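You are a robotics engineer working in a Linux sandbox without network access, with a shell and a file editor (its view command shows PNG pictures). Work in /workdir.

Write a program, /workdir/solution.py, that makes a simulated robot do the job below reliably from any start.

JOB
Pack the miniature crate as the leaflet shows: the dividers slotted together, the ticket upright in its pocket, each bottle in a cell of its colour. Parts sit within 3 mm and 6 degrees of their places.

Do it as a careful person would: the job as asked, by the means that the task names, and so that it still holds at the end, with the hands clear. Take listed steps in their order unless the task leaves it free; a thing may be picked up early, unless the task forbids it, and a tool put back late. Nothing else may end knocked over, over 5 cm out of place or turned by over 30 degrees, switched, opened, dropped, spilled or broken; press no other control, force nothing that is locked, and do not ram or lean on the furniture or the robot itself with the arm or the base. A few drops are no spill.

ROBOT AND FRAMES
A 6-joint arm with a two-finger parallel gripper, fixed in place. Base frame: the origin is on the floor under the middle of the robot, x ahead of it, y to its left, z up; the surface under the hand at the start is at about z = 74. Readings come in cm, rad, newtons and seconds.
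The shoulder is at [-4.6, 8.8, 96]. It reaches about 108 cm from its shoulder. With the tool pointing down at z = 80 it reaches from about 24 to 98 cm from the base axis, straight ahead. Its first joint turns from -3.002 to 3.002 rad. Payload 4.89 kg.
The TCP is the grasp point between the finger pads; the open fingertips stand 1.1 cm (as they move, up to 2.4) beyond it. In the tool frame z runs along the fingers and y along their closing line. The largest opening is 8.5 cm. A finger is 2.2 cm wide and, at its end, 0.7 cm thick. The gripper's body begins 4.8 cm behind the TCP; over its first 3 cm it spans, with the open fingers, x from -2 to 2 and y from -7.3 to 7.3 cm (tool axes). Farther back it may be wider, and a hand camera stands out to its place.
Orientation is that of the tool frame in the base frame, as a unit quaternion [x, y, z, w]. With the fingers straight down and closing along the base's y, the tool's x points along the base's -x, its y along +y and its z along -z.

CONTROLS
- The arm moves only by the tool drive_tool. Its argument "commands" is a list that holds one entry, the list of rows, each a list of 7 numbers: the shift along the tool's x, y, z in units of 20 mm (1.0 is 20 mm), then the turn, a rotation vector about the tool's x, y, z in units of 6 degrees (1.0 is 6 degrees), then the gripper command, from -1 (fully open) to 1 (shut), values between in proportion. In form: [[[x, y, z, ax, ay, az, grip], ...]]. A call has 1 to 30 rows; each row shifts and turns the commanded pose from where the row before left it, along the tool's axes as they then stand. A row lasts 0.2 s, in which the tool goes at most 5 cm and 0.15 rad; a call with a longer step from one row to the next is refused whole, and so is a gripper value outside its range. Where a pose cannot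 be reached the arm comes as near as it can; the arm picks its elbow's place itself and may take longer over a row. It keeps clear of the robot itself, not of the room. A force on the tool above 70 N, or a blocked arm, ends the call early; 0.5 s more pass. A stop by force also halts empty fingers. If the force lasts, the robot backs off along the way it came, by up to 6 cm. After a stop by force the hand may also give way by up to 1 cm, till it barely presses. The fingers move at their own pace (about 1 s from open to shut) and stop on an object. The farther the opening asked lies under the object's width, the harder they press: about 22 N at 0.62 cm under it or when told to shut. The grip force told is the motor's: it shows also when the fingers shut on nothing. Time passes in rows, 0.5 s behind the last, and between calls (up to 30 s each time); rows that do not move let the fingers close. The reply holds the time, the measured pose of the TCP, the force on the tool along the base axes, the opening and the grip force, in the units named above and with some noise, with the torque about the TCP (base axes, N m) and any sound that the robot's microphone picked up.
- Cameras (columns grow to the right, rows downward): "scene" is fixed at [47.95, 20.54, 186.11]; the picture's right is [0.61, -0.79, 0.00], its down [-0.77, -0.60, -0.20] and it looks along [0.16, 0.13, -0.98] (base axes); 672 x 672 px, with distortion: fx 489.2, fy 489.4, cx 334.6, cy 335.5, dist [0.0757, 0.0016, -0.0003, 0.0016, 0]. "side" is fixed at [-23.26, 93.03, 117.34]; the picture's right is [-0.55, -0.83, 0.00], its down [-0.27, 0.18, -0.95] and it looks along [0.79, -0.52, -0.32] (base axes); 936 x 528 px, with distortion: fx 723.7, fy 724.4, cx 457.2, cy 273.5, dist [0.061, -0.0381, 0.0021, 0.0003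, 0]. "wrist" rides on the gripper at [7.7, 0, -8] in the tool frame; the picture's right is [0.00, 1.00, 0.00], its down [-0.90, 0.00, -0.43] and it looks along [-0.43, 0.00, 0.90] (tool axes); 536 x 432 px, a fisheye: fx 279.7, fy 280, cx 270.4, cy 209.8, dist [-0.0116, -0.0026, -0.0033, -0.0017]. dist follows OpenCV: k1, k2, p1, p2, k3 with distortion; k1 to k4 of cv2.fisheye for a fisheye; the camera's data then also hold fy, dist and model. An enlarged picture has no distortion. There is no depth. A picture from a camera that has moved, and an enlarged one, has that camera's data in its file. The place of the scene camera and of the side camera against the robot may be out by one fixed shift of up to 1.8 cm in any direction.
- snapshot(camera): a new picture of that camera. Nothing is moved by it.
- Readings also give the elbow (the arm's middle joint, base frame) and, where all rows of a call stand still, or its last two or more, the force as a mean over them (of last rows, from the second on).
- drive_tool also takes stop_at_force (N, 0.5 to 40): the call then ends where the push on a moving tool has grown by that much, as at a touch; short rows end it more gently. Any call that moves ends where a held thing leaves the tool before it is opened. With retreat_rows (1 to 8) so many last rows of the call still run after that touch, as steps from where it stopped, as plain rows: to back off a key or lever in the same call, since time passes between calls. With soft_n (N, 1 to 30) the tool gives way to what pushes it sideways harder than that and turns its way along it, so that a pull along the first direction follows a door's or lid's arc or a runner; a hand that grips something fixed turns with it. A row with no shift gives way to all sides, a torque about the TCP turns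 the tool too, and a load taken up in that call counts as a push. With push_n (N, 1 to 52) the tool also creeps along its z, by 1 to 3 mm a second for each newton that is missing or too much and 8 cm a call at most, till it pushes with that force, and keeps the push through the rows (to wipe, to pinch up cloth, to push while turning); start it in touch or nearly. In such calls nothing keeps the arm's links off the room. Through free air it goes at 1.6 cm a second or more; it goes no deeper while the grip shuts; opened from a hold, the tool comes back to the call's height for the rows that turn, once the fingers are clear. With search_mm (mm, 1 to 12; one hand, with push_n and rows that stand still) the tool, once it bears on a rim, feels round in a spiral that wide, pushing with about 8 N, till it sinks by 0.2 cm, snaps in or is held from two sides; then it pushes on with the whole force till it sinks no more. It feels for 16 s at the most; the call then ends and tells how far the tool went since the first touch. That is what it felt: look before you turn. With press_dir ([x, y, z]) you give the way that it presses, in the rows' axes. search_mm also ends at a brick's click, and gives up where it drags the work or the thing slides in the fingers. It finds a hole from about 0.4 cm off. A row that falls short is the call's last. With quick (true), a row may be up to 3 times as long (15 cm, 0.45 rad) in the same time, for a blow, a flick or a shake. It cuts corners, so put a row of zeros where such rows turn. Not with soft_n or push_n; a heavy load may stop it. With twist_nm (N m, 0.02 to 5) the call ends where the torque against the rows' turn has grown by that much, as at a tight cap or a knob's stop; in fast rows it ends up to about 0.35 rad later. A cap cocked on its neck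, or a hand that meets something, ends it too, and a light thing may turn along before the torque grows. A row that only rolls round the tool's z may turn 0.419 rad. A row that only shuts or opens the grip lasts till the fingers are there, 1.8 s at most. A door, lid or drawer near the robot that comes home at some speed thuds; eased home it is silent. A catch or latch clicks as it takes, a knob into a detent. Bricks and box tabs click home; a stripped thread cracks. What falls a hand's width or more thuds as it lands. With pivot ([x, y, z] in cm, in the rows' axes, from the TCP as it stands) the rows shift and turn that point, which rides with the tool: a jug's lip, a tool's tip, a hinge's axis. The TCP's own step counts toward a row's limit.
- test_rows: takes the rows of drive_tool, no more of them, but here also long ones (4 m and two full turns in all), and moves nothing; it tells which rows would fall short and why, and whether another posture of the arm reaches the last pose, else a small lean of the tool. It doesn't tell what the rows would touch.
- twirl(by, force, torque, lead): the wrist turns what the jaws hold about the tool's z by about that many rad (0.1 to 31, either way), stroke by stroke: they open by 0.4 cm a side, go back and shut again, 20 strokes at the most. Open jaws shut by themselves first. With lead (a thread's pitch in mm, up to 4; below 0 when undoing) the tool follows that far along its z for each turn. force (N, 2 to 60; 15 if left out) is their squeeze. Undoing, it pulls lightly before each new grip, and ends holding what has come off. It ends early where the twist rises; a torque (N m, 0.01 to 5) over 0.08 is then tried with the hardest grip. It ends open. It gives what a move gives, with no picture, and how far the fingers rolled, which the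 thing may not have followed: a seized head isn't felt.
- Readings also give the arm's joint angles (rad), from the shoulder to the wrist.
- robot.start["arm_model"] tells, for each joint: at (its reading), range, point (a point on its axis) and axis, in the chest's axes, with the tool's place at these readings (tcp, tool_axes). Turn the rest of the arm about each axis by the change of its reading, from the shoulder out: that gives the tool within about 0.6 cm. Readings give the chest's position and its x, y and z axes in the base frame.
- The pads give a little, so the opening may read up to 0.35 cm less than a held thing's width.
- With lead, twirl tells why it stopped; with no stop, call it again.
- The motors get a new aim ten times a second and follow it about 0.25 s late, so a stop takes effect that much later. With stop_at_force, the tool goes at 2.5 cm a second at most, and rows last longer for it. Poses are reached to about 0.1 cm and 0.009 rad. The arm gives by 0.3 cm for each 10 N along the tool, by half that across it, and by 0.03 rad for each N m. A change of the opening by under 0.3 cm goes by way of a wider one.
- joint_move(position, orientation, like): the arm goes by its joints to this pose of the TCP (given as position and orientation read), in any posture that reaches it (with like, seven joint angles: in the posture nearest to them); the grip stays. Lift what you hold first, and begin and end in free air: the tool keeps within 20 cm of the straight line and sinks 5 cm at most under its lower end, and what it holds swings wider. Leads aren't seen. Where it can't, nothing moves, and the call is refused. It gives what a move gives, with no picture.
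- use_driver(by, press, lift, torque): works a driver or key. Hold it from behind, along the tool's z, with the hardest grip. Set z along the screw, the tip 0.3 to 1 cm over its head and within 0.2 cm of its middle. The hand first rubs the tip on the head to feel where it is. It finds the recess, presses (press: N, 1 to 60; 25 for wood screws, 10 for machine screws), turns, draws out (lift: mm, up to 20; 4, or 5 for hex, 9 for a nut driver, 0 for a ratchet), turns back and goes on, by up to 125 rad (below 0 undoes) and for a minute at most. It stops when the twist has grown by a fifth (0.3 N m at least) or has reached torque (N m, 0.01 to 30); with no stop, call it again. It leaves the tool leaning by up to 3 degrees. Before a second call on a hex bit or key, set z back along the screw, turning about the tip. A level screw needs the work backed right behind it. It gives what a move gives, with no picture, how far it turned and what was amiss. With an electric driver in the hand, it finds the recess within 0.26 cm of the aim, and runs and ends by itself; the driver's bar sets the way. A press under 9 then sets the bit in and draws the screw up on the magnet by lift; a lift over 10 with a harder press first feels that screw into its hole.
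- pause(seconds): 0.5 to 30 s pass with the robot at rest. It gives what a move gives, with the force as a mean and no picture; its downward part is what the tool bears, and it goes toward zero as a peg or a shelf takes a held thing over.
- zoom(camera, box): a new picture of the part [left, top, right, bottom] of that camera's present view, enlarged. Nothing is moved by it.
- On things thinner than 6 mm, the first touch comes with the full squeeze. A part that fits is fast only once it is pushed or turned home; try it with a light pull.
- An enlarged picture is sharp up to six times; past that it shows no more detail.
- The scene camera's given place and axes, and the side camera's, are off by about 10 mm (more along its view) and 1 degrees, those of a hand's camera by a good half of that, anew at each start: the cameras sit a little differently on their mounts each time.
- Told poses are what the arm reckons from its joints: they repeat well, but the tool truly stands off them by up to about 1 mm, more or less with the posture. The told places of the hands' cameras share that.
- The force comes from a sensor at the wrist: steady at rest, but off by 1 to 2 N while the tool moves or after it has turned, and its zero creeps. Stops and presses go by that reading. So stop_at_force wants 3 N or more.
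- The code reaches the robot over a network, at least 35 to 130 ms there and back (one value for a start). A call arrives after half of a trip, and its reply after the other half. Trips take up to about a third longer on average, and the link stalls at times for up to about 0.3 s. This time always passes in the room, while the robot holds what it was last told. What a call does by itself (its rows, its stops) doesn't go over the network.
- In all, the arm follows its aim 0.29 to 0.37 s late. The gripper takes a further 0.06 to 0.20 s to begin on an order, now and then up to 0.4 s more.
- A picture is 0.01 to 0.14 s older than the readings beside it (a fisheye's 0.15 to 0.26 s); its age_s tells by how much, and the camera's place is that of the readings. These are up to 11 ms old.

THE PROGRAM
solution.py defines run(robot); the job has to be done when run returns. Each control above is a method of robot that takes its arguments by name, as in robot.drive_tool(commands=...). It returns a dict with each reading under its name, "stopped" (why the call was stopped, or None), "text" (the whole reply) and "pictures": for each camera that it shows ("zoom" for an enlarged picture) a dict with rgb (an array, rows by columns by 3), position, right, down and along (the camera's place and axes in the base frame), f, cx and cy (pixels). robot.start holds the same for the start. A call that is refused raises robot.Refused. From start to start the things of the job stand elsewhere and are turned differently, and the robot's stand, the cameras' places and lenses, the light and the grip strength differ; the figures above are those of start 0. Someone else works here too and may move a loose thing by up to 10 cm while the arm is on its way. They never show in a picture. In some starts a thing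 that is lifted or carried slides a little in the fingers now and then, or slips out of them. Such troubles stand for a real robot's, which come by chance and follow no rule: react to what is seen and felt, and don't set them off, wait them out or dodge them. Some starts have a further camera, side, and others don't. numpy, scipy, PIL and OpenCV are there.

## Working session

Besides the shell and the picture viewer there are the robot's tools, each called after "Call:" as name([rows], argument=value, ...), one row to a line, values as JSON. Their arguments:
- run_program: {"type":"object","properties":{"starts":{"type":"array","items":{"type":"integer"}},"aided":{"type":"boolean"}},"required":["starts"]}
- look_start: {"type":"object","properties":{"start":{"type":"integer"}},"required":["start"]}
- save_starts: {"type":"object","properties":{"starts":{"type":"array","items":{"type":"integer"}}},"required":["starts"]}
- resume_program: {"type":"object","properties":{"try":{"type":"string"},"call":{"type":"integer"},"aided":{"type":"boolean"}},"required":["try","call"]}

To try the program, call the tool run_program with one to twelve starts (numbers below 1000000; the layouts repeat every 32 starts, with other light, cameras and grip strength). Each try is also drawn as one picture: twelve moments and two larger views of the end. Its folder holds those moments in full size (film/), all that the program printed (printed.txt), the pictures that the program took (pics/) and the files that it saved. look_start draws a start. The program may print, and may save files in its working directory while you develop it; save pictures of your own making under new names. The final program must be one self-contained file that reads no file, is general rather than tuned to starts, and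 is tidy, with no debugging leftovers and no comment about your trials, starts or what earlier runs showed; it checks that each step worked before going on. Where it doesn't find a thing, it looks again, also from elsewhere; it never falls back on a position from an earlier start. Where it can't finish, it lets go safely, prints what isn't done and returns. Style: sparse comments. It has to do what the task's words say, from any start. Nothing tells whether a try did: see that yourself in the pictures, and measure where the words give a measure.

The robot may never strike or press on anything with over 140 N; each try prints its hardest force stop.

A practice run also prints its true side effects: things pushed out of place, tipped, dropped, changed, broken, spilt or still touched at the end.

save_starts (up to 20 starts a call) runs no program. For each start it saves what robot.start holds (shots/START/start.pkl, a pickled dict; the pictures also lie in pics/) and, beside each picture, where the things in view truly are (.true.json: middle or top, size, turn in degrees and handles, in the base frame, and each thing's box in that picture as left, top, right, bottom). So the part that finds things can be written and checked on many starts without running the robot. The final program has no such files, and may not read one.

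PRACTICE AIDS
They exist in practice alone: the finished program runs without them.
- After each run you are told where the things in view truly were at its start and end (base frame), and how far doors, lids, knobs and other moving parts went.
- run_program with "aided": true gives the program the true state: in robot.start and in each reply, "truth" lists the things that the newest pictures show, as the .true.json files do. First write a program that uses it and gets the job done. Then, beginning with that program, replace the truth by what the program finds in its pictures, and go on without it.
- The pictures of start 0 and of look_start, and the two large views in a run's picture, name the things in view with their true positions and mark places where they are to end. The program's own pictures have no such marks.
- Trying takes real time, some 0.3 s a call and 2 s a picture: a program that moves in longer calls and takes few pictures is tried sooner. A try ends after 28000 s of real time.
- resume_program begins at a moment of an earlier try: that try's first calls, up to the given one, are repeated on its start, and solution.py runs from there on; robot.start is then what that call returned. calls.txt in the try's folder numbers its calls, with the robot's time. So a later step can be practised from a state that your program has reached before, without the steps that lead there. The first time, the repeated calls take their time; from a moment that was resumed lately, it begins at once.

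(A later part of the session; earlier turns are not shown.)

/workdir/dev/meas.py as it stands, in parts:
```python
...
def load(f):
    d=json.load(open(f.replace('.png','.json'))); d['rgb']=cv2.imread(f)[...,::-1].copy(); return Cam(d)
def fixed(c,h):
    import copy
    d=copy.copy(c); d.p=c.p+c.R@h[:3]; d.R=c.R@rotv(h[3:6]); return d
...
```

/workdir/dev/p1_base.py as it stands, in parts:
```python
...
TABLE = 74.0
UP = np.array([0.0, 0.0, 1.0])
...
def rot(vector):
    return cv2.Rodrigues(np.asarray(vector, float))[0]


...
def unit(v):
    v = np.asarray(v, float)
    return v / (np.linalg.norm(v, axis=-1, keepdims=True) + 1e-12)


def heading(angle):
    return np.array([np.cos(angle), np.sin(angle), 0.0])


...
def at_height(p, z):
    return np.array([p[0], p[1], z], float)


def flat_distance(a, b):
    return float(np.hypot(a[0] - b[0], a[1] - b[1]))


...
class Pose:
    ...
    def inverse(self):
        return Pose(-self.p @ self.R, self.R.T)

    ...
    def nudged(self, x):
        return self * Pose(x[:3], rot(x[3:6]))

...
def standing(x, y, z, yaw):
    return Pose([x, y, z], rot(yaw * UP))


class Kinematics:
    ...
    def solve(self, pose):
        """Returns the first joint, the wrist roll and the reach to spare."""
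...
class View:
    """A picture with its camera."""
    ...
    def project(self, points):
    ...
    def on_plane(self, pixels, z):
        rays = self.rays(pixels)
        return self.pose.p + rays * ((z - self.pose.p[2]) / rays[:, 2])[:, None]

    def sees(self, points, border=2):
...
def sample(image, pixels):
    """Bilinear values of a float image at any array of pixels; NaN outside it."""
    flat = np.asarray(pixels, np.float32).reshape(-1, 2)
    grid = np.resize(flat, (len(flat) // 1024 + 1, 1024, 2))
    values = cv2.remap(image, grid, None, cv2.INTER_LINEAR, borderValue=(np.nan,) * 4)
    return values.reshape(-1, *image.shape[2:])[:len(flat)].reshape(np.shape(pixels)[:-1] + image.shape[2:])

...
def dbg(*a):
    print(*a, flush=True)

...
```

View /workdir/v/col.png

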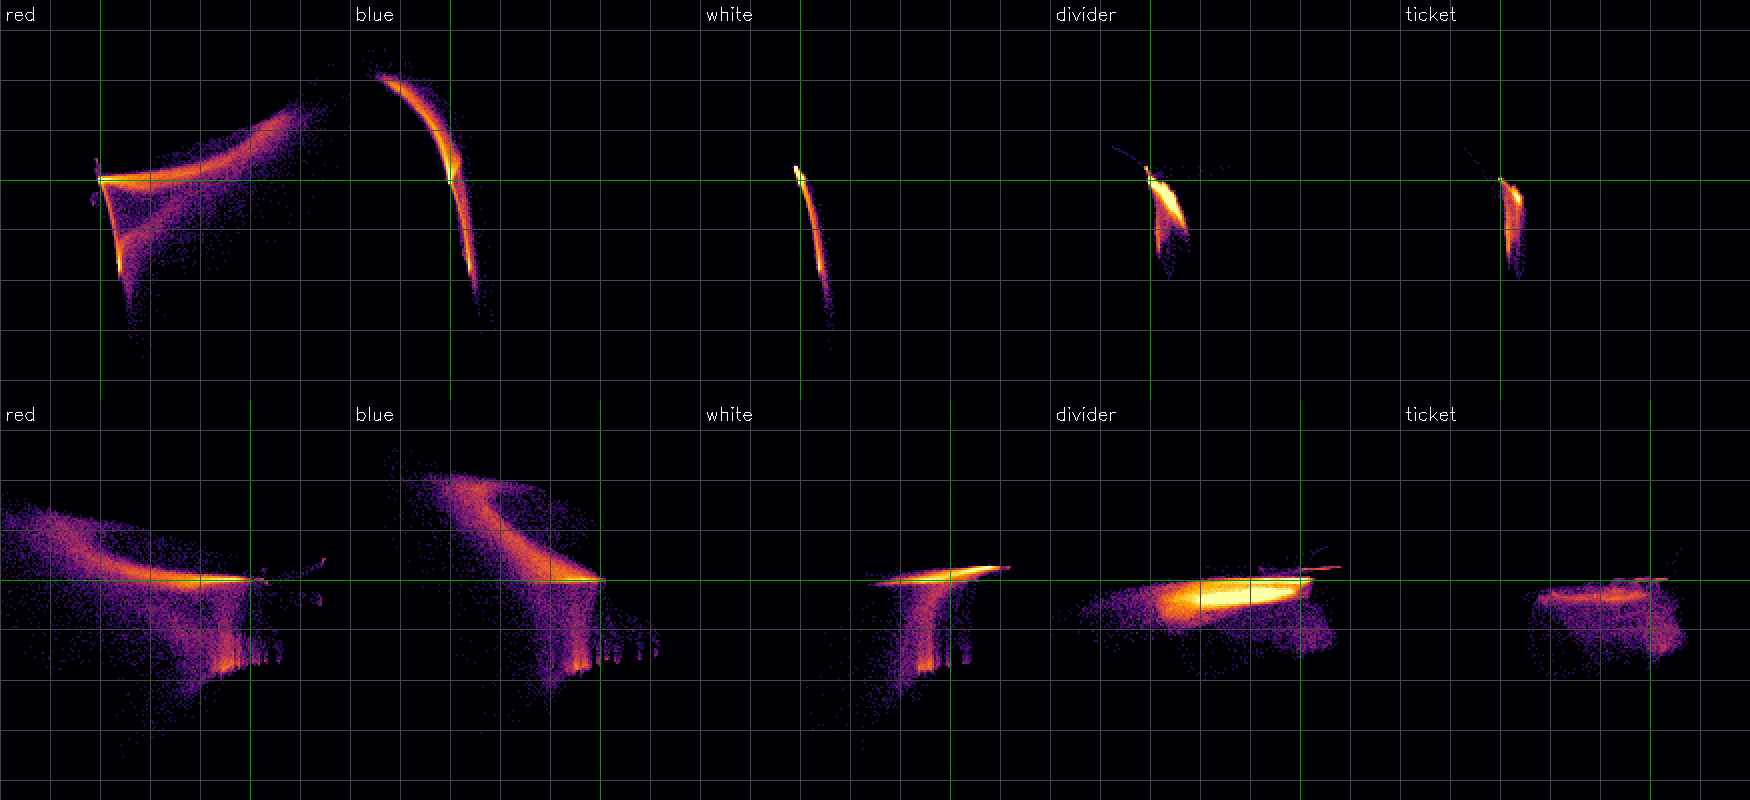

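```bash
cd /workdir/dev; cat > p2_shapes.py <<'E'


# Shapes. Convex pieces are given by their corners.

def box(x, y, z):
    return np.array(list(itertools.product(x, y, z)), float)


def lathe(profile, sides=32):
    angle = np.arange(sides) * 2 * np.pi / sides
    return np.concatenate([np.c_[r * np.cos(angle), r * np.sin(angle), np.full(sides, z)] for z, r in profile])


class Plate:
    """A divider or the ticket. Its origin is the middle of its top edge, with x along that edge."""

    def __init__(self, name, length, height, thickness, tint, chamfer):
        self.name, self.length, self.height, self.thickness, self.tint = name, length, height, thickness, tint
        a, b = length / 2, thickness / 2
        self.corners = np.r_[box((-a, a), (-b, b), (0, 2 * chamfer - height)),
                             box((chamfer - a, a - chamfer), (-b, b), (-height,))]
        self.pieces = [(self.corners, tint)]


LONG = Plate("long divider", 16.8, 6.0, 0.3, "wood", 0.3)
SHORT = Plate("short divider", 12.7, 6.0, 0.3, "wood", 0.3)
TICKET = Plate("ticket", 5.6, 6.6, 0.2, "ticket", 0.0)

# The crate's origin is on the table under its middle; its pocket is on the -y side.
CRATE_HALF = np.array([8.74, 6.69])
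RIM, FLOOR, PITCH = 5.35, 0.4, 4.1
CRATE = box((-CRATE_HALF[0], CRATE_HALF[0]), (-CRATE_HALF[1], CRATE_HALF[1]), (0, RIM))
POCKET_Y, POCKET_FLOOR, POCKET_TOP = -6.86, 1.2, 3.55
POCKET = box((-3.2, 3.2), (-7.25, -6.7), (0.9, POCKET_TOP))

# The rack's slots run along its x; the first holds the ticket.
RACK_FLOOR, RACK_TOP = 0.6, 2.0
RACK = box((-4.7, 4.7), (-11.5, 11.5), (0, RACK_TOP))
RACK_SLOTS = list(zip([TICKET, SHORT, SHORT, SHORT, LONG, LONG], np.arange(6) * 4.0 - 10))

# A bottle's origin is the middle of its foot.
BOTTLE_R, BOTTLE_H, CAP_R, CAP_FOOT = 1.75, 9.8, 0.97, 7.65
BODY = lathe([(0, 1.55), (0.25, BOTTLE_R), (6.0, BOTTLE_R), (7.3, 0.85)])
CAP = lathe([(CAP_FOOT, CAP_R), (BOTTLE_H, CAP_R)])
COLOURS = ("red", "blue", "white")
E
cat > p3_vision.py <<'E'


# Seeing

# Mixes of red, green and blue (each over the table's) that are high on one material and zero on the table.
TINTS = {"dark": (-1 / 3, -1 / 3, -1 / 3), "wood": (1, -1, 0), "ticket": (-1.2, 2.2, -1), "gold": (0, 1, -1),
         "red": (1, -1, 0), "blue": (-0.5, -0.5, 1), "white": (-1, -1, 2)}
LEAST_STEP = {"dark": 0.15, "wood": 0.04, "ticket": 0.12, "gold": 0.1, "red": 0.1, "blue": 0.06, "white": 0.06}


def table_colour(view, centre, near, far):
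    """The commonest bright colour of the table top in a ring round a point."""
    grid = np.mgrid[-far:far:1.0, -far:far:1.0, 0:1].reshape(3, -1).T
    points = at_height(centre, TABLE) + grid[(np.hypot(*grid.T[:2]) >= near) & (np.hypot(*grid.T[:2]) <= far)]
    smooth = cv2.GaussianBlur(view.rgb.astype(np.float32), (0, 0), 1.5)
    colours = sample(smooth, view.project(points[view.sees(points)])) + 1
    if len(colours) < 50:
        return None
    colours = colours[colours[:, 1] >= 0.5 * np.percentile(colours[:, 1], 80)]
    hue = np.log(colours[:, [0, 2]] / colours[:, 1:2])
    trials = hue[::len(hue) // 300 + 1]
    alike = np.linalg.norm(hue[None] - trials[:, None], axis=2) < 0.02
    return np.median(colours[alike[alike.sum(1).argmax()]], axis=0)


class Picture(View):
    """A view whose colours are measured against the table's."""

    def __init__(self, picture, table, error):
        super().__init__(picture)
        self.pose = self.told.nudged(error)
        self.colour = cv2.GaussianBlur(self.rgb.astype(np.float32), (0, 0), 0.9) / np.float32(table)
        self.cache = {}

    def tint(self, name):
        if name not in self.cache:
            self.cache[name] = self.colour @ np.float32(TINTS[name])
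        return self.cache[name]

    def mask(self, name):
        if "masks" not in self.cache:
            r, g, b = np.log(self.colour + 0.025).transpose(2, 0, 1)
            warm, cool, lit = r - g, b - g, self.colour.max(2) > 0.18
            masks = {"dark": (self.colour.max(2) < 0.45) & (abs(warm) < 0.2) & (cool < 0.4),
                     "red": lit & (warm > 0.55) & (cool > -0.45),
                     "blue": lit & (cool > 0.45) & (warm < 0.1),
                     "white": (g > -0.45) & (cool > 0.045) & (cool < 0.3) & (abs(warm + 0.03) < 0.1),
                     "gold": lit & (cool < -0.55) & (warm < 0.1 - 0.36 * cool) & (warm > -0.08),
                     "ticket": lit & (cool < -0.35) & (warm < -0.22 * cool),
                     "wood": lit & (warm > 0.08) & (warm < 0.55) & (cool < -0.03) & (cool > -2.2 * warm),
                     "table": (g > -0.8) & (abs(warm) < 0.06) & (abs(cool) < 0.06)}
            self.cache["masks"] = {key: value.astype(np.float32) for key, value in masks.items()}
        return self.cache["masks"][name]

    def share(self, name, points):
        """How much of the given points shows that material."""
        values = sample(self.mask(name), self.project(points))
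        return np.nan_to_num(values).mean(-1)

    def from_above(self, name, centre, z, half, cell):
        """A material's mask as a map of the plane at height z; the first index is x."""
        steps = np.arange(-half, half + 1e-6, cell)
        grid = np.stack(np.meshgrid(centre[0] + steps, centre[1] + steps, [z], indexing="ij"), -1)[:, :, 0]
        return np.nan_to_num(sample(self.mask(name), self.project(grid))) * self.sees(grid), grid


def hull_order(view, points):
    rays = unit(points - view.pose.p)
    axis = unit(rays.mean(0))
    across = unit(np.cross(axis, view.pose.R[:, 0]))
    flat = np.c_[rays @ across, rays @ np.cross(axis, across)] / np.maximum(rays @ axis, 0.05)[:, None]
    return cv2.convexHull(np.float32(flat * 1000), returnPoints=False)[:, 0]


def outline(view, corners, spacing):
    """Points on a convex piece's silhouette, and the outward directions there."""
    ring = corners[hull_order(view, corners)]
    points, outward = [], []
    for a, b in zip(ring, np.roll(ring, -1, axis=0)):
        normal = unit(np.cross(b - a, a - view.pose.p))
        normal *= np.sign(normal @ (a - corners.mean(0)))
        count = int(np.linalg.norm(b - a) / spacing) + (3 if len(corners) < 20 else 1)
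        points.append(a + np.outer((np.arange(count) + 1) / (count + 1), b - a))
        outward.append(np.tile(normal, (count, 1)))
    return np.concatenate(points), np.concatenate(outward)


def covered(view, points, corners, margin=0.0):
    """Which points lie, for this camera, within a convex piece's silhouette."""
    ring = corners[hull_order(view, corners)] - view.pose.p
    normals = unit(np.cross(ring, np.roll(ring, -1, axis=0)))
    normals *= np.sign(normals @ ring.mean(0))[:, None]
    return ((points - view.pose.p) @ normals.T > -margin * np.linalg.norm(points - view.pose.p, axis=-1)[..., None]
            / np.linalg.norm(ring.mean(0))).all(-1)


def edge_planes(view, points, outward, tint, reach):
    """Seeks the material's edge across each outline point. Returns which were found, and for those
    the normals (camera axes) of the planes through the camera and the edge."""
    steps = np.linspace(-1, 1, 2 * int(np.clip(reach / 0.012, 12, 60)) + 1) * (reach + 0.06)
    line = points[:, None] + steps[None, :, None] * outward[:, None]
    profile = sample(view.tint(tint), view.project(line))
    profile[~view.sees(line)] = np.nan
    gap = max(1, int(round(0.05 / (steps[1] - steps[0]))))
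    drop = np.nan_to_num(profile[:, :-2 * gap] - profile[:, 2 * gap:])
    if tint != "dark":
        drop *= profile[:, 2 * gap:] < 0.75 * profile[:, :-2 * gap]
    best = np.clip((drop * np.exp(-0.3 * (steps[gap:-gap] / reach) ** 2)).argmax(1), 1, drop.shape[1] - 2)
    before, peak, after = (drop[np.arange(len(drop)), best + k] for k in (-1, 0, 1))
    shift = np.clip(0.5 * (before - after) / np.minimum(before - 2 * peak + after, -1e-6), -1, 1)
    edge = points + outward * (steps[best + gap] + shift * (steps[1] - steps[0]))[:, None]
    ray = unit(edge - view.pose.p)
    normal = unit(outward - ray * (outward * ray).sum(1)[:, None])
    found = peak > LEAST_STEP[tint] * 0.6
    return found, normal[found] @ view.pose.R


def settle(residuals, x, sigma, scale):
    """Robust Gauss-Newton; sigma is the prior spread of x about zero, and zero holds a value fixed."""
    free = np.flatnonzero(sigma)
    x = x.copy()
    for _ in range(6):
        r = residuals(x)
        J = np.stack([(residuals(x + 1e-4 * np.eye(len(x))[i]) - r) / 1e-4 for i in free], 1)
        weight = 1 / (1 + (r / scale) ** 2) ** 2 / 0.05 ** 2
        prior = 1 / sigma[free] ** 2
        x[free] -= np.linalg.solve(J.T @ (J * weight[:, None]) + np.diag(prior), J.T @ (weight * r) + prior * x[free])
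    return x


class Fit:
    """Moves a model until its outline lies on the edges in the views. With camera_sigma, the
    views' common mounting error is found as well."""

    def __init__(self, views, pieces, pose, sigma, reaches, keep=None, camera_sigma=np.zeros(6), error=None):
        x = np.r_[np.zeros(6), np.zeros(6) if error is None else error]
        sigma = np.r_[sigma, camera_sigma].astype(float)
        eye = (lambda view, x: view.pose) if error is None else (lambda view, x: view.told.nudged(x[6:]))
        self.support, self.marks = 0.0, []
        for reach in reaches:
            marks, tried, now = [], 0, pose.nudged(x[:6])
            for view in views:
                view = copy.copy(view)
                view.pose = eye(view, x)
                for corners, tint in pieces:
                    points, outward = outline(view, now(corners), 0.35)
                    use = view.sees(points, 4) & (keep(view, now, points, tint) if keep else True)
                    if use.any():
                        found, normals = edge_planes(view, points[use], outward[use], tint, reach)
                        marks.append((view, now.inverse()(points[use][found]), normals))
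                        tried += use.sum()
            if sum(len(mark[1]) for mark in marks) < 6:
                self.support = 0.0
                break

            def residuals(x):
                model = pose.nudged(x[:6])
                return np.concatenate([((eye(view, x).inverse() * model)(points) * normals).sum(1)
                                       for view, points, normals in marks])

            x = settle(residuals, x, sigma, max(0.06, reach / 2))
            close = abs(residuals(x)) < 0.07
            self.support = close.sum() / tried
            self.marks = np.concatenate([mark[1] for mark in marks])[close]
            #D
            self.debug = (marks, residuals(x))
            #E
        self.pose, self.shift, self.error = pose.nudged(x[:6]), x[:6], x[6:]


def find_crate(view, centre, half):
    """The dark rectangle of the crate's size with the table all round it, or None."""
    cell = 0.5
    dark, grid = view.from_above("dark", centre, TABLE + RIM - 1, half, cell)
    table, _ = view.from_above("table", centre, TABLE + RIM - 1, half, cell)
    x, y = np.mgrid[-34:35, -34:35] * cell
    best = (0.62, None)
    for yaw in np.arange(0, np.pi, np.pi / 30):
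        u, v = x * np.cos(yaw) + y * np.sin(yaw), y * np.cos(yaw) - x * np.sin(yaw)
        beyond = np.maximum(abs(u) - CRATE_HALF[0], abs(v) - CRATE_HALF[1])
        inside, ring = np.float32(beyond < -0.3), np.float32((beyond > 0.8) & (beyond < 3.5))
        blur = lambda image, kernel: cv2.filter2D(np.float32(image), -1, kernel / kernel.sum(), borderType=0)
        score = blur(dark, inside) ** 2 * (1 - blur(dark, ring)) * np.minimum(1, 0.4 + 1.2 * blur(table, ring))
        i = np.unravel_index(score.argmax(), score.shape)
        if score[i] > best[0]:
            best = (score[i], standing(*grid[i][:2], TABLE, yaw))
    return best[1]


def crate_edges(view, crate, points, tint):
    """The rim's edges against the table, away from the pocket on either side."""
    x, y, z = crate.inverse()(points).T
    eye = crate.inverse()(view.pose.p)
    clear = np.where(abs(x) > CRATE_HALF[0] - 0.01, CRATE_HALF[0] - eye[0] * np.sign(x), CRATE_HALF[1] - eye[1] * np.sign(y))
    return (z > RIM - 0.01) & (clear > 1.0) & ((abs(x) > 4.2) | (clear > 5.0))


def read_leaflet(view, crate):
    """The colours of the leaflet's view from above, as rows from the back, or None."""
    count, _, stats, centres = cv2.connectedComponentsWithStats(np.uint8(view.mask("gold")))
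    centres = centres[1:][stats[1:, 4] >= 8]
    if not 12 <= len(centres) <= 400:
        return None
    cells = np.array([(c, r) for r in range(3) for c in range(4)], float)
    angle = np.arange(16) * np.pi / 8
    rings = cells[:, None] + 0.345 * np.c_[np.cos(angle), np.sin(angle)]
    best = (0.8, None)
    for corner in centres:
        near = centres[np.argsort(np.linalg.norm(centres - corner, axis=1))[1:6]] - corner
        for right, down in itertools.permutations(near, 2):
            if right[0] * down[1] - right[1] * down[0] < 0.6 * np.linalg.norm(right) * np.linalg.norm(down):
                continue
            guess = corner + cells @ [right, down]
            gaps = np.linalg.norm(guess[:, None] - centres, axis=2)
            if gaps.min(1).max() > 0.6 * np.linalg.norm(right) or len(set(gaps.argmin(1))) < 12:
                continue
            dots = centres[gaps.argmin(1)]
            H = cv2.findHomography(cells, dots)[0]
            if H is None:
                continue
            warp = lambda p: cv2.perspectiveTransform(p.reshape(-1, 1, 2), H).reshape(p.shape)
            spots = view.on_plane(dots, TABLE + 4)
            upright = flat_distance(spots[:4].mean(0), crate.p) > flat_distance(spots[8:].mean(0), crate.p)
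            if not upright or abs(warp(cells) - dots).max() > 0.1 * np.linalg.norm(right):
                continue
            shares = np.nan_to_num([sample(view.mask(colour), warp(rings)).mean(1) for colour in COLOURS])
            if shares.max(0).mean() > best[0] and shares.max(0).min() > 0.55:
                best = (shares.max(0).mean(), [COLOURS[i] for i in shares.argmax(0)])
    return best[1]


def colourful_patch(view):
    """The box round the places where red, blue, gold and paper lie close together: the leaflet's drawings."""
    size = int(view.f[0] * 0.07) | 1
    near = [cv2.blur(view.mask(name), (size, size)) > least
            for name, least in (("red", 0.01), ("blue", 0.01), ("gold", 0.003), ("white", 0.3))]
    count, _, stats, _ = cv2.connectedComponentsWithStats(cv2.dilate(np.uint8(np.all(near, 0)), np.ones((size, size))))
    return [(x, y, x + w, y + h) for x, y, w, h, _ in sorted(stats[1:], key=lambda s: -s[4])[:3]]


def silhouette(view, pieces, shrink=1):
    image = np.zeros((view.rgb.shape[0] // shrink, view.rgb.shape[1] // shrink), np.uint8)
    for corners in pieces:
        pixels = np.clip((view.project(corners) + 0.5) / shrink - 0.5, -4000, 4000)
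        cv2.fillConvexPoly(image, cv2.convexHull(np.int32(pixels * 8)), 1, shift=3)
    return image


def in_slot(rack, index):
    plate, y = RACK_SLOTS[index]
    return rack * Pose([0, y, RACK_FLOOR + plate.height])


def find_wood(view, crate):
    """The middle of the largest patch of wood on the table, or None."""
    wood, grid = view.from_above("wood", crate.p, TABLE + 3, 70, 0.5)
    score = cv2.blur(np.float32(wood), (41, 41))
    i = np.unravel_index(score.argmax(), score.shape)
    near = (np.linalg.norm(grid - grid[i], axis=-1) < 16) & (wood > 0.5)
    return grid[near].mean(0) if score[i] > 0.25 else None


def find_rack(view, centre):
    """The pose at which the filled rack best covers the wood in the picture, or None."""
    size = (view.rgb.shape[1] // 3, view.rgb.shape[0] // 3)
    small = lambda name: cv2.resize(view.mask(name), size, interpolation=cv2.INTER_AREA)
    gain = np.maximum(small("wood"), small("ticket")) - small("table")
    yellow = small("ticket")
    parts = [in_slot(Pose(np.zeros(3)), i)(plate.corners) for i, (plate, _) in enumerate(RACK_SLOTS)] + [RACK]

    def score(x):
        rack = standing(x[0], x[1], TABLE, x[2])
        whole = silhouette(view, [rack(part) for part in parts], 3)
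        return (gain * whole).sum() + 2 * (yellow * silhouette(view, [rack(parts[0])], 3)).sum(), whole.sum()

    def climb(x, steps):
        top = score(x)[0]
        for step in steps:
            moves = np.r_[np.eye(3), -np.eye(3)] * [step, step, step / 10]
            for _ in range(12):
                value, there = max(((score(x + move)[0], x + move) for move in moves), key=lambda t: t[0])
                if value <= top:
                    break
                top, x = value, there
        return top, x

    tops = sorted((climb(np.r_[centre[:2], yaw], (2.0, 1.0)) for yaw in np.arange(12) * np.pi / 6), key=lambda t: -t[0])
    top, x = max((climb(x, (1.0, 0.5, 0.25, 0.12, 0.06)) for _, x in tops[:3]), key=lambda t: t[0])
    #D
    dbg('rack score', top / max(1, score(x)[1]), np.round(x, 2), np.degrees(x[2]))
    #E
    return standing(x[0], x[1], TABLE, x[2]) if top > 0.7 * max(1, score(x)[1]) else None


class Bottle:
    def __init__(self, colour, pose, score=0.0):
        self.colour, self.pose, self.score = colour, pose, score

    @property
    def upright(self):
        return self.pose.R[2, 2] > 0.9

    @property
    def middle(self):
        return self.pose([0, 0, BOTTLE_H / 2])

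    @property
    def pieces(self):
        return [(CAP, "gold"), (BODY, self.colour)]


def lying(cap, yaw):
    """The pose of a bottle on its side, from the middle of its cap and the way that it points."""
    foot = at_height(cap, TABLE + BOTTLE_R) - heading(yaw) * (CAP_FOOT + BOTTLE_H) / 2
    return Pose(foot, rot(yaw * UP) @ rot([0, np.pi / 2, 0]))


def judge_bottle(view, pose):
    """How well a bottle at this pose explains the picture, and its colour."""
    body = pose(lathe([(z, 1.4) for z in (1.5, 3, 4.5, 5.5, 6.2)], 10))
    cap = pose(lathe([(z, 0.6) for z in (8.2, 8.8, 9.4)], 6))
    body = body[~covered(view, body, pose(CAP), 0.15)]
    if len(body) < 5 or not view.sees(cap).all():
        return 0.0, None
    shares = [view.share(colour, body) for colour in COLOURS]
    colour = COLOURS[int(np.argmax(shares))]
    points, outward = outline(view, pose(BODY[::2]), 0.7)
    spill = view.share(colour, points + 0.7 * outward)
    points, outward = outline(view, pose(CAP[::2]), 0.7)
    spill = max(spill, view.share("gold", points + 0.5 * outward))
    return max(shares) * view.share("gold", cap) * (1 - 0.8 * spill), colour


def find_bottles(view, crate):
    """All bottles on the table in a picture, standing or lying, found from their gold caps."""
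    _, _, stats, centres = cv2.connectedComponentsWithStats(np.uint8(view.mask("gold")))
    bottles = []
    for area, centre in zip(stats[1:, 4], centres[1:]):
        if area < 8 or view.rays(centre)[0, 2] > -0.25:
            continue
        foot = at_height(view.on_plane(centre, TABLE + (CAP_FOOT + BOTTLE_H) / 2)[0], TABLE)
        expected = cv2.contourArea(cv2.convexHull(np.float32(view.project(foot + CAP))))
        if not 0.25 < area / max(expected, 1) < 1.7:
            continue
        trials = [Pose(foot)]
        if judge_bottle(view, trials[0])[0] < 0.75:
            cap = view.on_plane(centre, TABLE + BOTTLE_R)[0]
            trials += [lying(cap, yaw) for yaw in np.arange(36) * np.pi / 18]
        (score, colour), pose = max(((judge_bottle(view, pose), pose) for pose in trials), key=lambda t: t[0][0])
        bottle = Bottle(colour, pose, score)
        if score > 0.42 and (abs(crate.inverse()(bottle.middle)[:2]) > CRATE_HALF).any():
            bottles.append(bottle)
    return bottles
E
cat > t2.py <<'E'
import pickle,json,time
for f in ('p1_base','p2_shapes','p3_vision'): exec(open(f+'.py').read())
for i in range(16):
    s=pickle.load(open(f'../shots/{i}/start.pkl','rb')); t=time.time()
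    pic=s['pictures']['scene']; tc=table_colour(View(pic),s['position'],0,45)
    v=Picture(pic,tc,np.zeros(6)); c=find_crate(v,[40,0],110)
    if c is None: print(i,'NO CRATE'); continue
    tc2=table_colour(v,c.p,13,30); v=Picture(pic,tc2,np.zeros(6))
    t1=time.time(); w=find_wood(v,c); r=find_rack(v,w); t2=time.time(); B=find_bottles(v,c); t3=time.time()
    th={}
    for cam in ['scene','wrist','side']:
        for q in json.load(open(f'../shots/{i}/pics/000_{cam}.true.json'))['things']: th[(q['name'],tuple(q['centre']))]=q
    tb=[q for q in th.values() if 'mini' in q['name']]
    e=[min((flat_distance(b.middle,q['centre']) for b in B if b.colour in q['name']),default=99) for q in tb]
    tp=[q for q in th.values() if 'mini' not in q['name']]
    print(i,np.round(tc-tc2),np.round(c.p[:2],1),round(np.degrees(c.yaw)-180),'rack true',np.round(np.mean([q['centre'][:2] for q in tp],0),1),tp[0]['yaw'],'n',len(B),[sum(b.colour==k for b in B) for k in COLOURS],'lying',sum(not b.upright for b in B),'maxerr',round(max(e),1),'minscore',round(min(b.score for b in B),2),'far',round(max(flat_distance(b.middle,[6,0]) for b in B)),'gap',round(min(flat_distance(a.middle,b.middle) for a,b in itertools.combinations(B,2)),1),colourful_patch(v)[:1] and list(map(int,colourful_patch(v)[0])),np.round([t1-t,t2-t1,t3-t2],1))
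E
python3 t2.py
```

```text
rack score 0.9298886899594907 [40.98 67.09 -0.33] -19.12547150756669
0 [6. 6. 5.] [57. 52.] -42 rack true [39.1 66.7] -21.0 n 10 [4, 2, 4] lying 0 maxerr 29.8 minscore 0.43 far 106 gap 6.3 [] [0.8 0.3 0.5]
rack score 0.9284336302015517 [32.18 75.27  5.78] 331.4323944878271
1 [6. 6. 5.] [44.5 54.5] -42 rack true [32.1 76.8] -29.0 n 12 [4, 4, 4] lying 0 maxerr 1.5 minscore 0.53 far 90 gap 6.9 [] [0.7 0.3 0.4]
rack score 0.8896509492348251 [28.54 88.7  -1.09] -62.68158278731207
2 [-10.  -8.  -7.] [41.  68.5] -48 rack true [28.4 84.9] -62.0 n 12 [4, 4, 4] lying 0 maxerr 3.3 minscore 0.62 far 98 gap 7.6 [] [0.8 0.3 0.4]
rack score 0.9389937490787146 [29.94 69.05  5.99] 343.05211887918
3 [-4. -3. -2.] [54.5 52.5] -48 rack true [29.8 67.8] -16.0 n 12 [4, 4, 4] lying 0 maxerr 1.0 minscore 0.6 far 96 gap 5.6 [270, 164, 332, 219] [0.7 0.3 0.4]
rack score 0.90507886536728 [20.   86.05 -0.76] -43.73966823333696
4 [3. 3. 3.] [40. 64.] -42 rack true [20.3 88.5] -44.0 n 12 [4, 4, 4] lying 0 maxerr 2.2 minscore 0.57 far 92 gap 7.0 [173, 298, 225, 367] [0.7 0.3 0.4]
rack score 0.9386675568664966 [24.66 69.04 -0.82] -46.925243421214425
5 [13. 13. 10.] [51.5 55.5] -42 rack true [25.1 68.2] -46.0 n 12 [4, 4, 4] lying 0 maxerr 1.1 minscore 0.66 far 98 gap 7.5 [399, 168, 494, 260] [0.7 0.3 0.4]
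rack score 0.9452681565009782 [37.04 73.66 -0.48] -27.238483733569247
6 [-4. -4. -4.] [53.  54.5] -42 rack true [35.5 74.8] -27.0 n 12 [4, 4, 4] lying 0 maxerr 2.4 minscore 0.68 far 92 gap 6.7 [] [0.8 0.3 0.4]
7 NO CRATE
rack score 0.9621583742116327 [28.75 77.46 -0.38] -21.566201561774093
8 [-15. -14. -11.] [39.5 55.5] -48 rack true [26.4 77.6] -21.0 n 11 [3, 4, 4] lying 0 maxerr 12.1 minscore 0.71 far 88 gap 7.2 [] [0.7 0.3 0.3]
rack score 0.9316716875348773 [24.97 65.92 -0.45] -25.519610348176776
9 [-10.  -9.  -7.] [48.5 53. ] -42 rack true [24.5 64.2] -25.0 n 12 [4, 4, 4] lying 0 maxerr 1.8 minscore 0.67 far 101 gap 6.8 [389, 188, 461, 245] [0.7 0.3 0.3]
rack score 0.9313984168865436 [37.65 75.63  5.57] 318.88461877446196
10 [-6. -5. -3.] [53.5 55.5] -48 rack true [35. 75.] -40.0 n 12 [4, 4, 4] lying 0 maxerr 2.4 minscore 0.67 far 90 gap 6.1 [] [0.7 0.3 0.3]
rack score 0.6814908678377144 [22.98 69.68 -0.6 ] -34.3774677078494
11 [3. 3. 2.] [48.  58.5] -42 rack true [22.1 70.8] -35.0 n 12 [4, 4, 4] lying 0 maxerr 1.3 minscore 0.54 far 103 gap 5.8 [] [0.8 0.3 0.3]
rack score 0.9413394889907685 [34.47 78.16  5.95] 340.71431076894635
12 [7. 7. 6.] [48.  59.5] -48 rack true [33.9 77.5] -19.0 n 12 [4, 4, 4] lying 0 maxerr 0.6 minscore 0.51 far 93 gap 6.9 [] [0.7 0.3 0.3]
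rack score 0.9303883012518825 [39.75 74.01  5.31] 304.4577519522176
13 [-6. -5. -5.] [49.5 52.5] -48 rack true [38.1 73.4] -55.0 n 12 [4, 4, 4] lying 0 maxerr 2.4 minscore 0.63 far 92 gap 7.7 [297, 171, 376, 225] [0.7 0.3 0.3]
rack score 0.98031129122557 [28.04 79.29  5.55] 317.87628320808165
14 [-6. -5. -4.] [47.5 66. ] -48 rack true [28.1 79.2] -42.0 n 12 [4, 4, 4] lying 0 maxerr 0.5 minscore 0.65 far 96 gap 6.3 [] [0.7 0.3 0.2]
15 NO CRATE
```

```bash
cd /workdir/dev; cat > t3.py <<'E'
import pickle,json,time
for f in ('p1_base','p2_shapes','p3_vision'): exec(open(f+'.py').read())
def maskim(v):
    im=np.zeros_like(v.rgb)+30
    for k,c in dict(table=(120,120,100),dark=(0,0,0),wood=(150,80,30),white=(255,255,255),red=(255,0,0),blue=(0,60,255),gold=(255,170,0),ticket=(150,255,0)).items(): im[v.mask(k)>0]=c
    return im
if __name__=='__main__':
  out=[]
  for i in (0,7,15):
    s=pickle.load(open(f'../shots/{i}/start.pkl','rb')); t=time.time()
    pic=s['pictures']['scene']; tc=table_colour(View(pic),s['position'],0,45); print(tc)
    v=Picture(pic,tc,np.zeros(6)); out.append(np.vstack([v.rgb[80:520],maskim(v)[80:520]]))
  cv2.imwrite('../v/t3.png',np.hstack(out)[...,::-1])
E
python3 t3.py
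```

```text
[145.6365  138.04623 110.56258]
[132.46722 120.09952  96.6914 ]
[123.81935 121.68791  98.39537]
```

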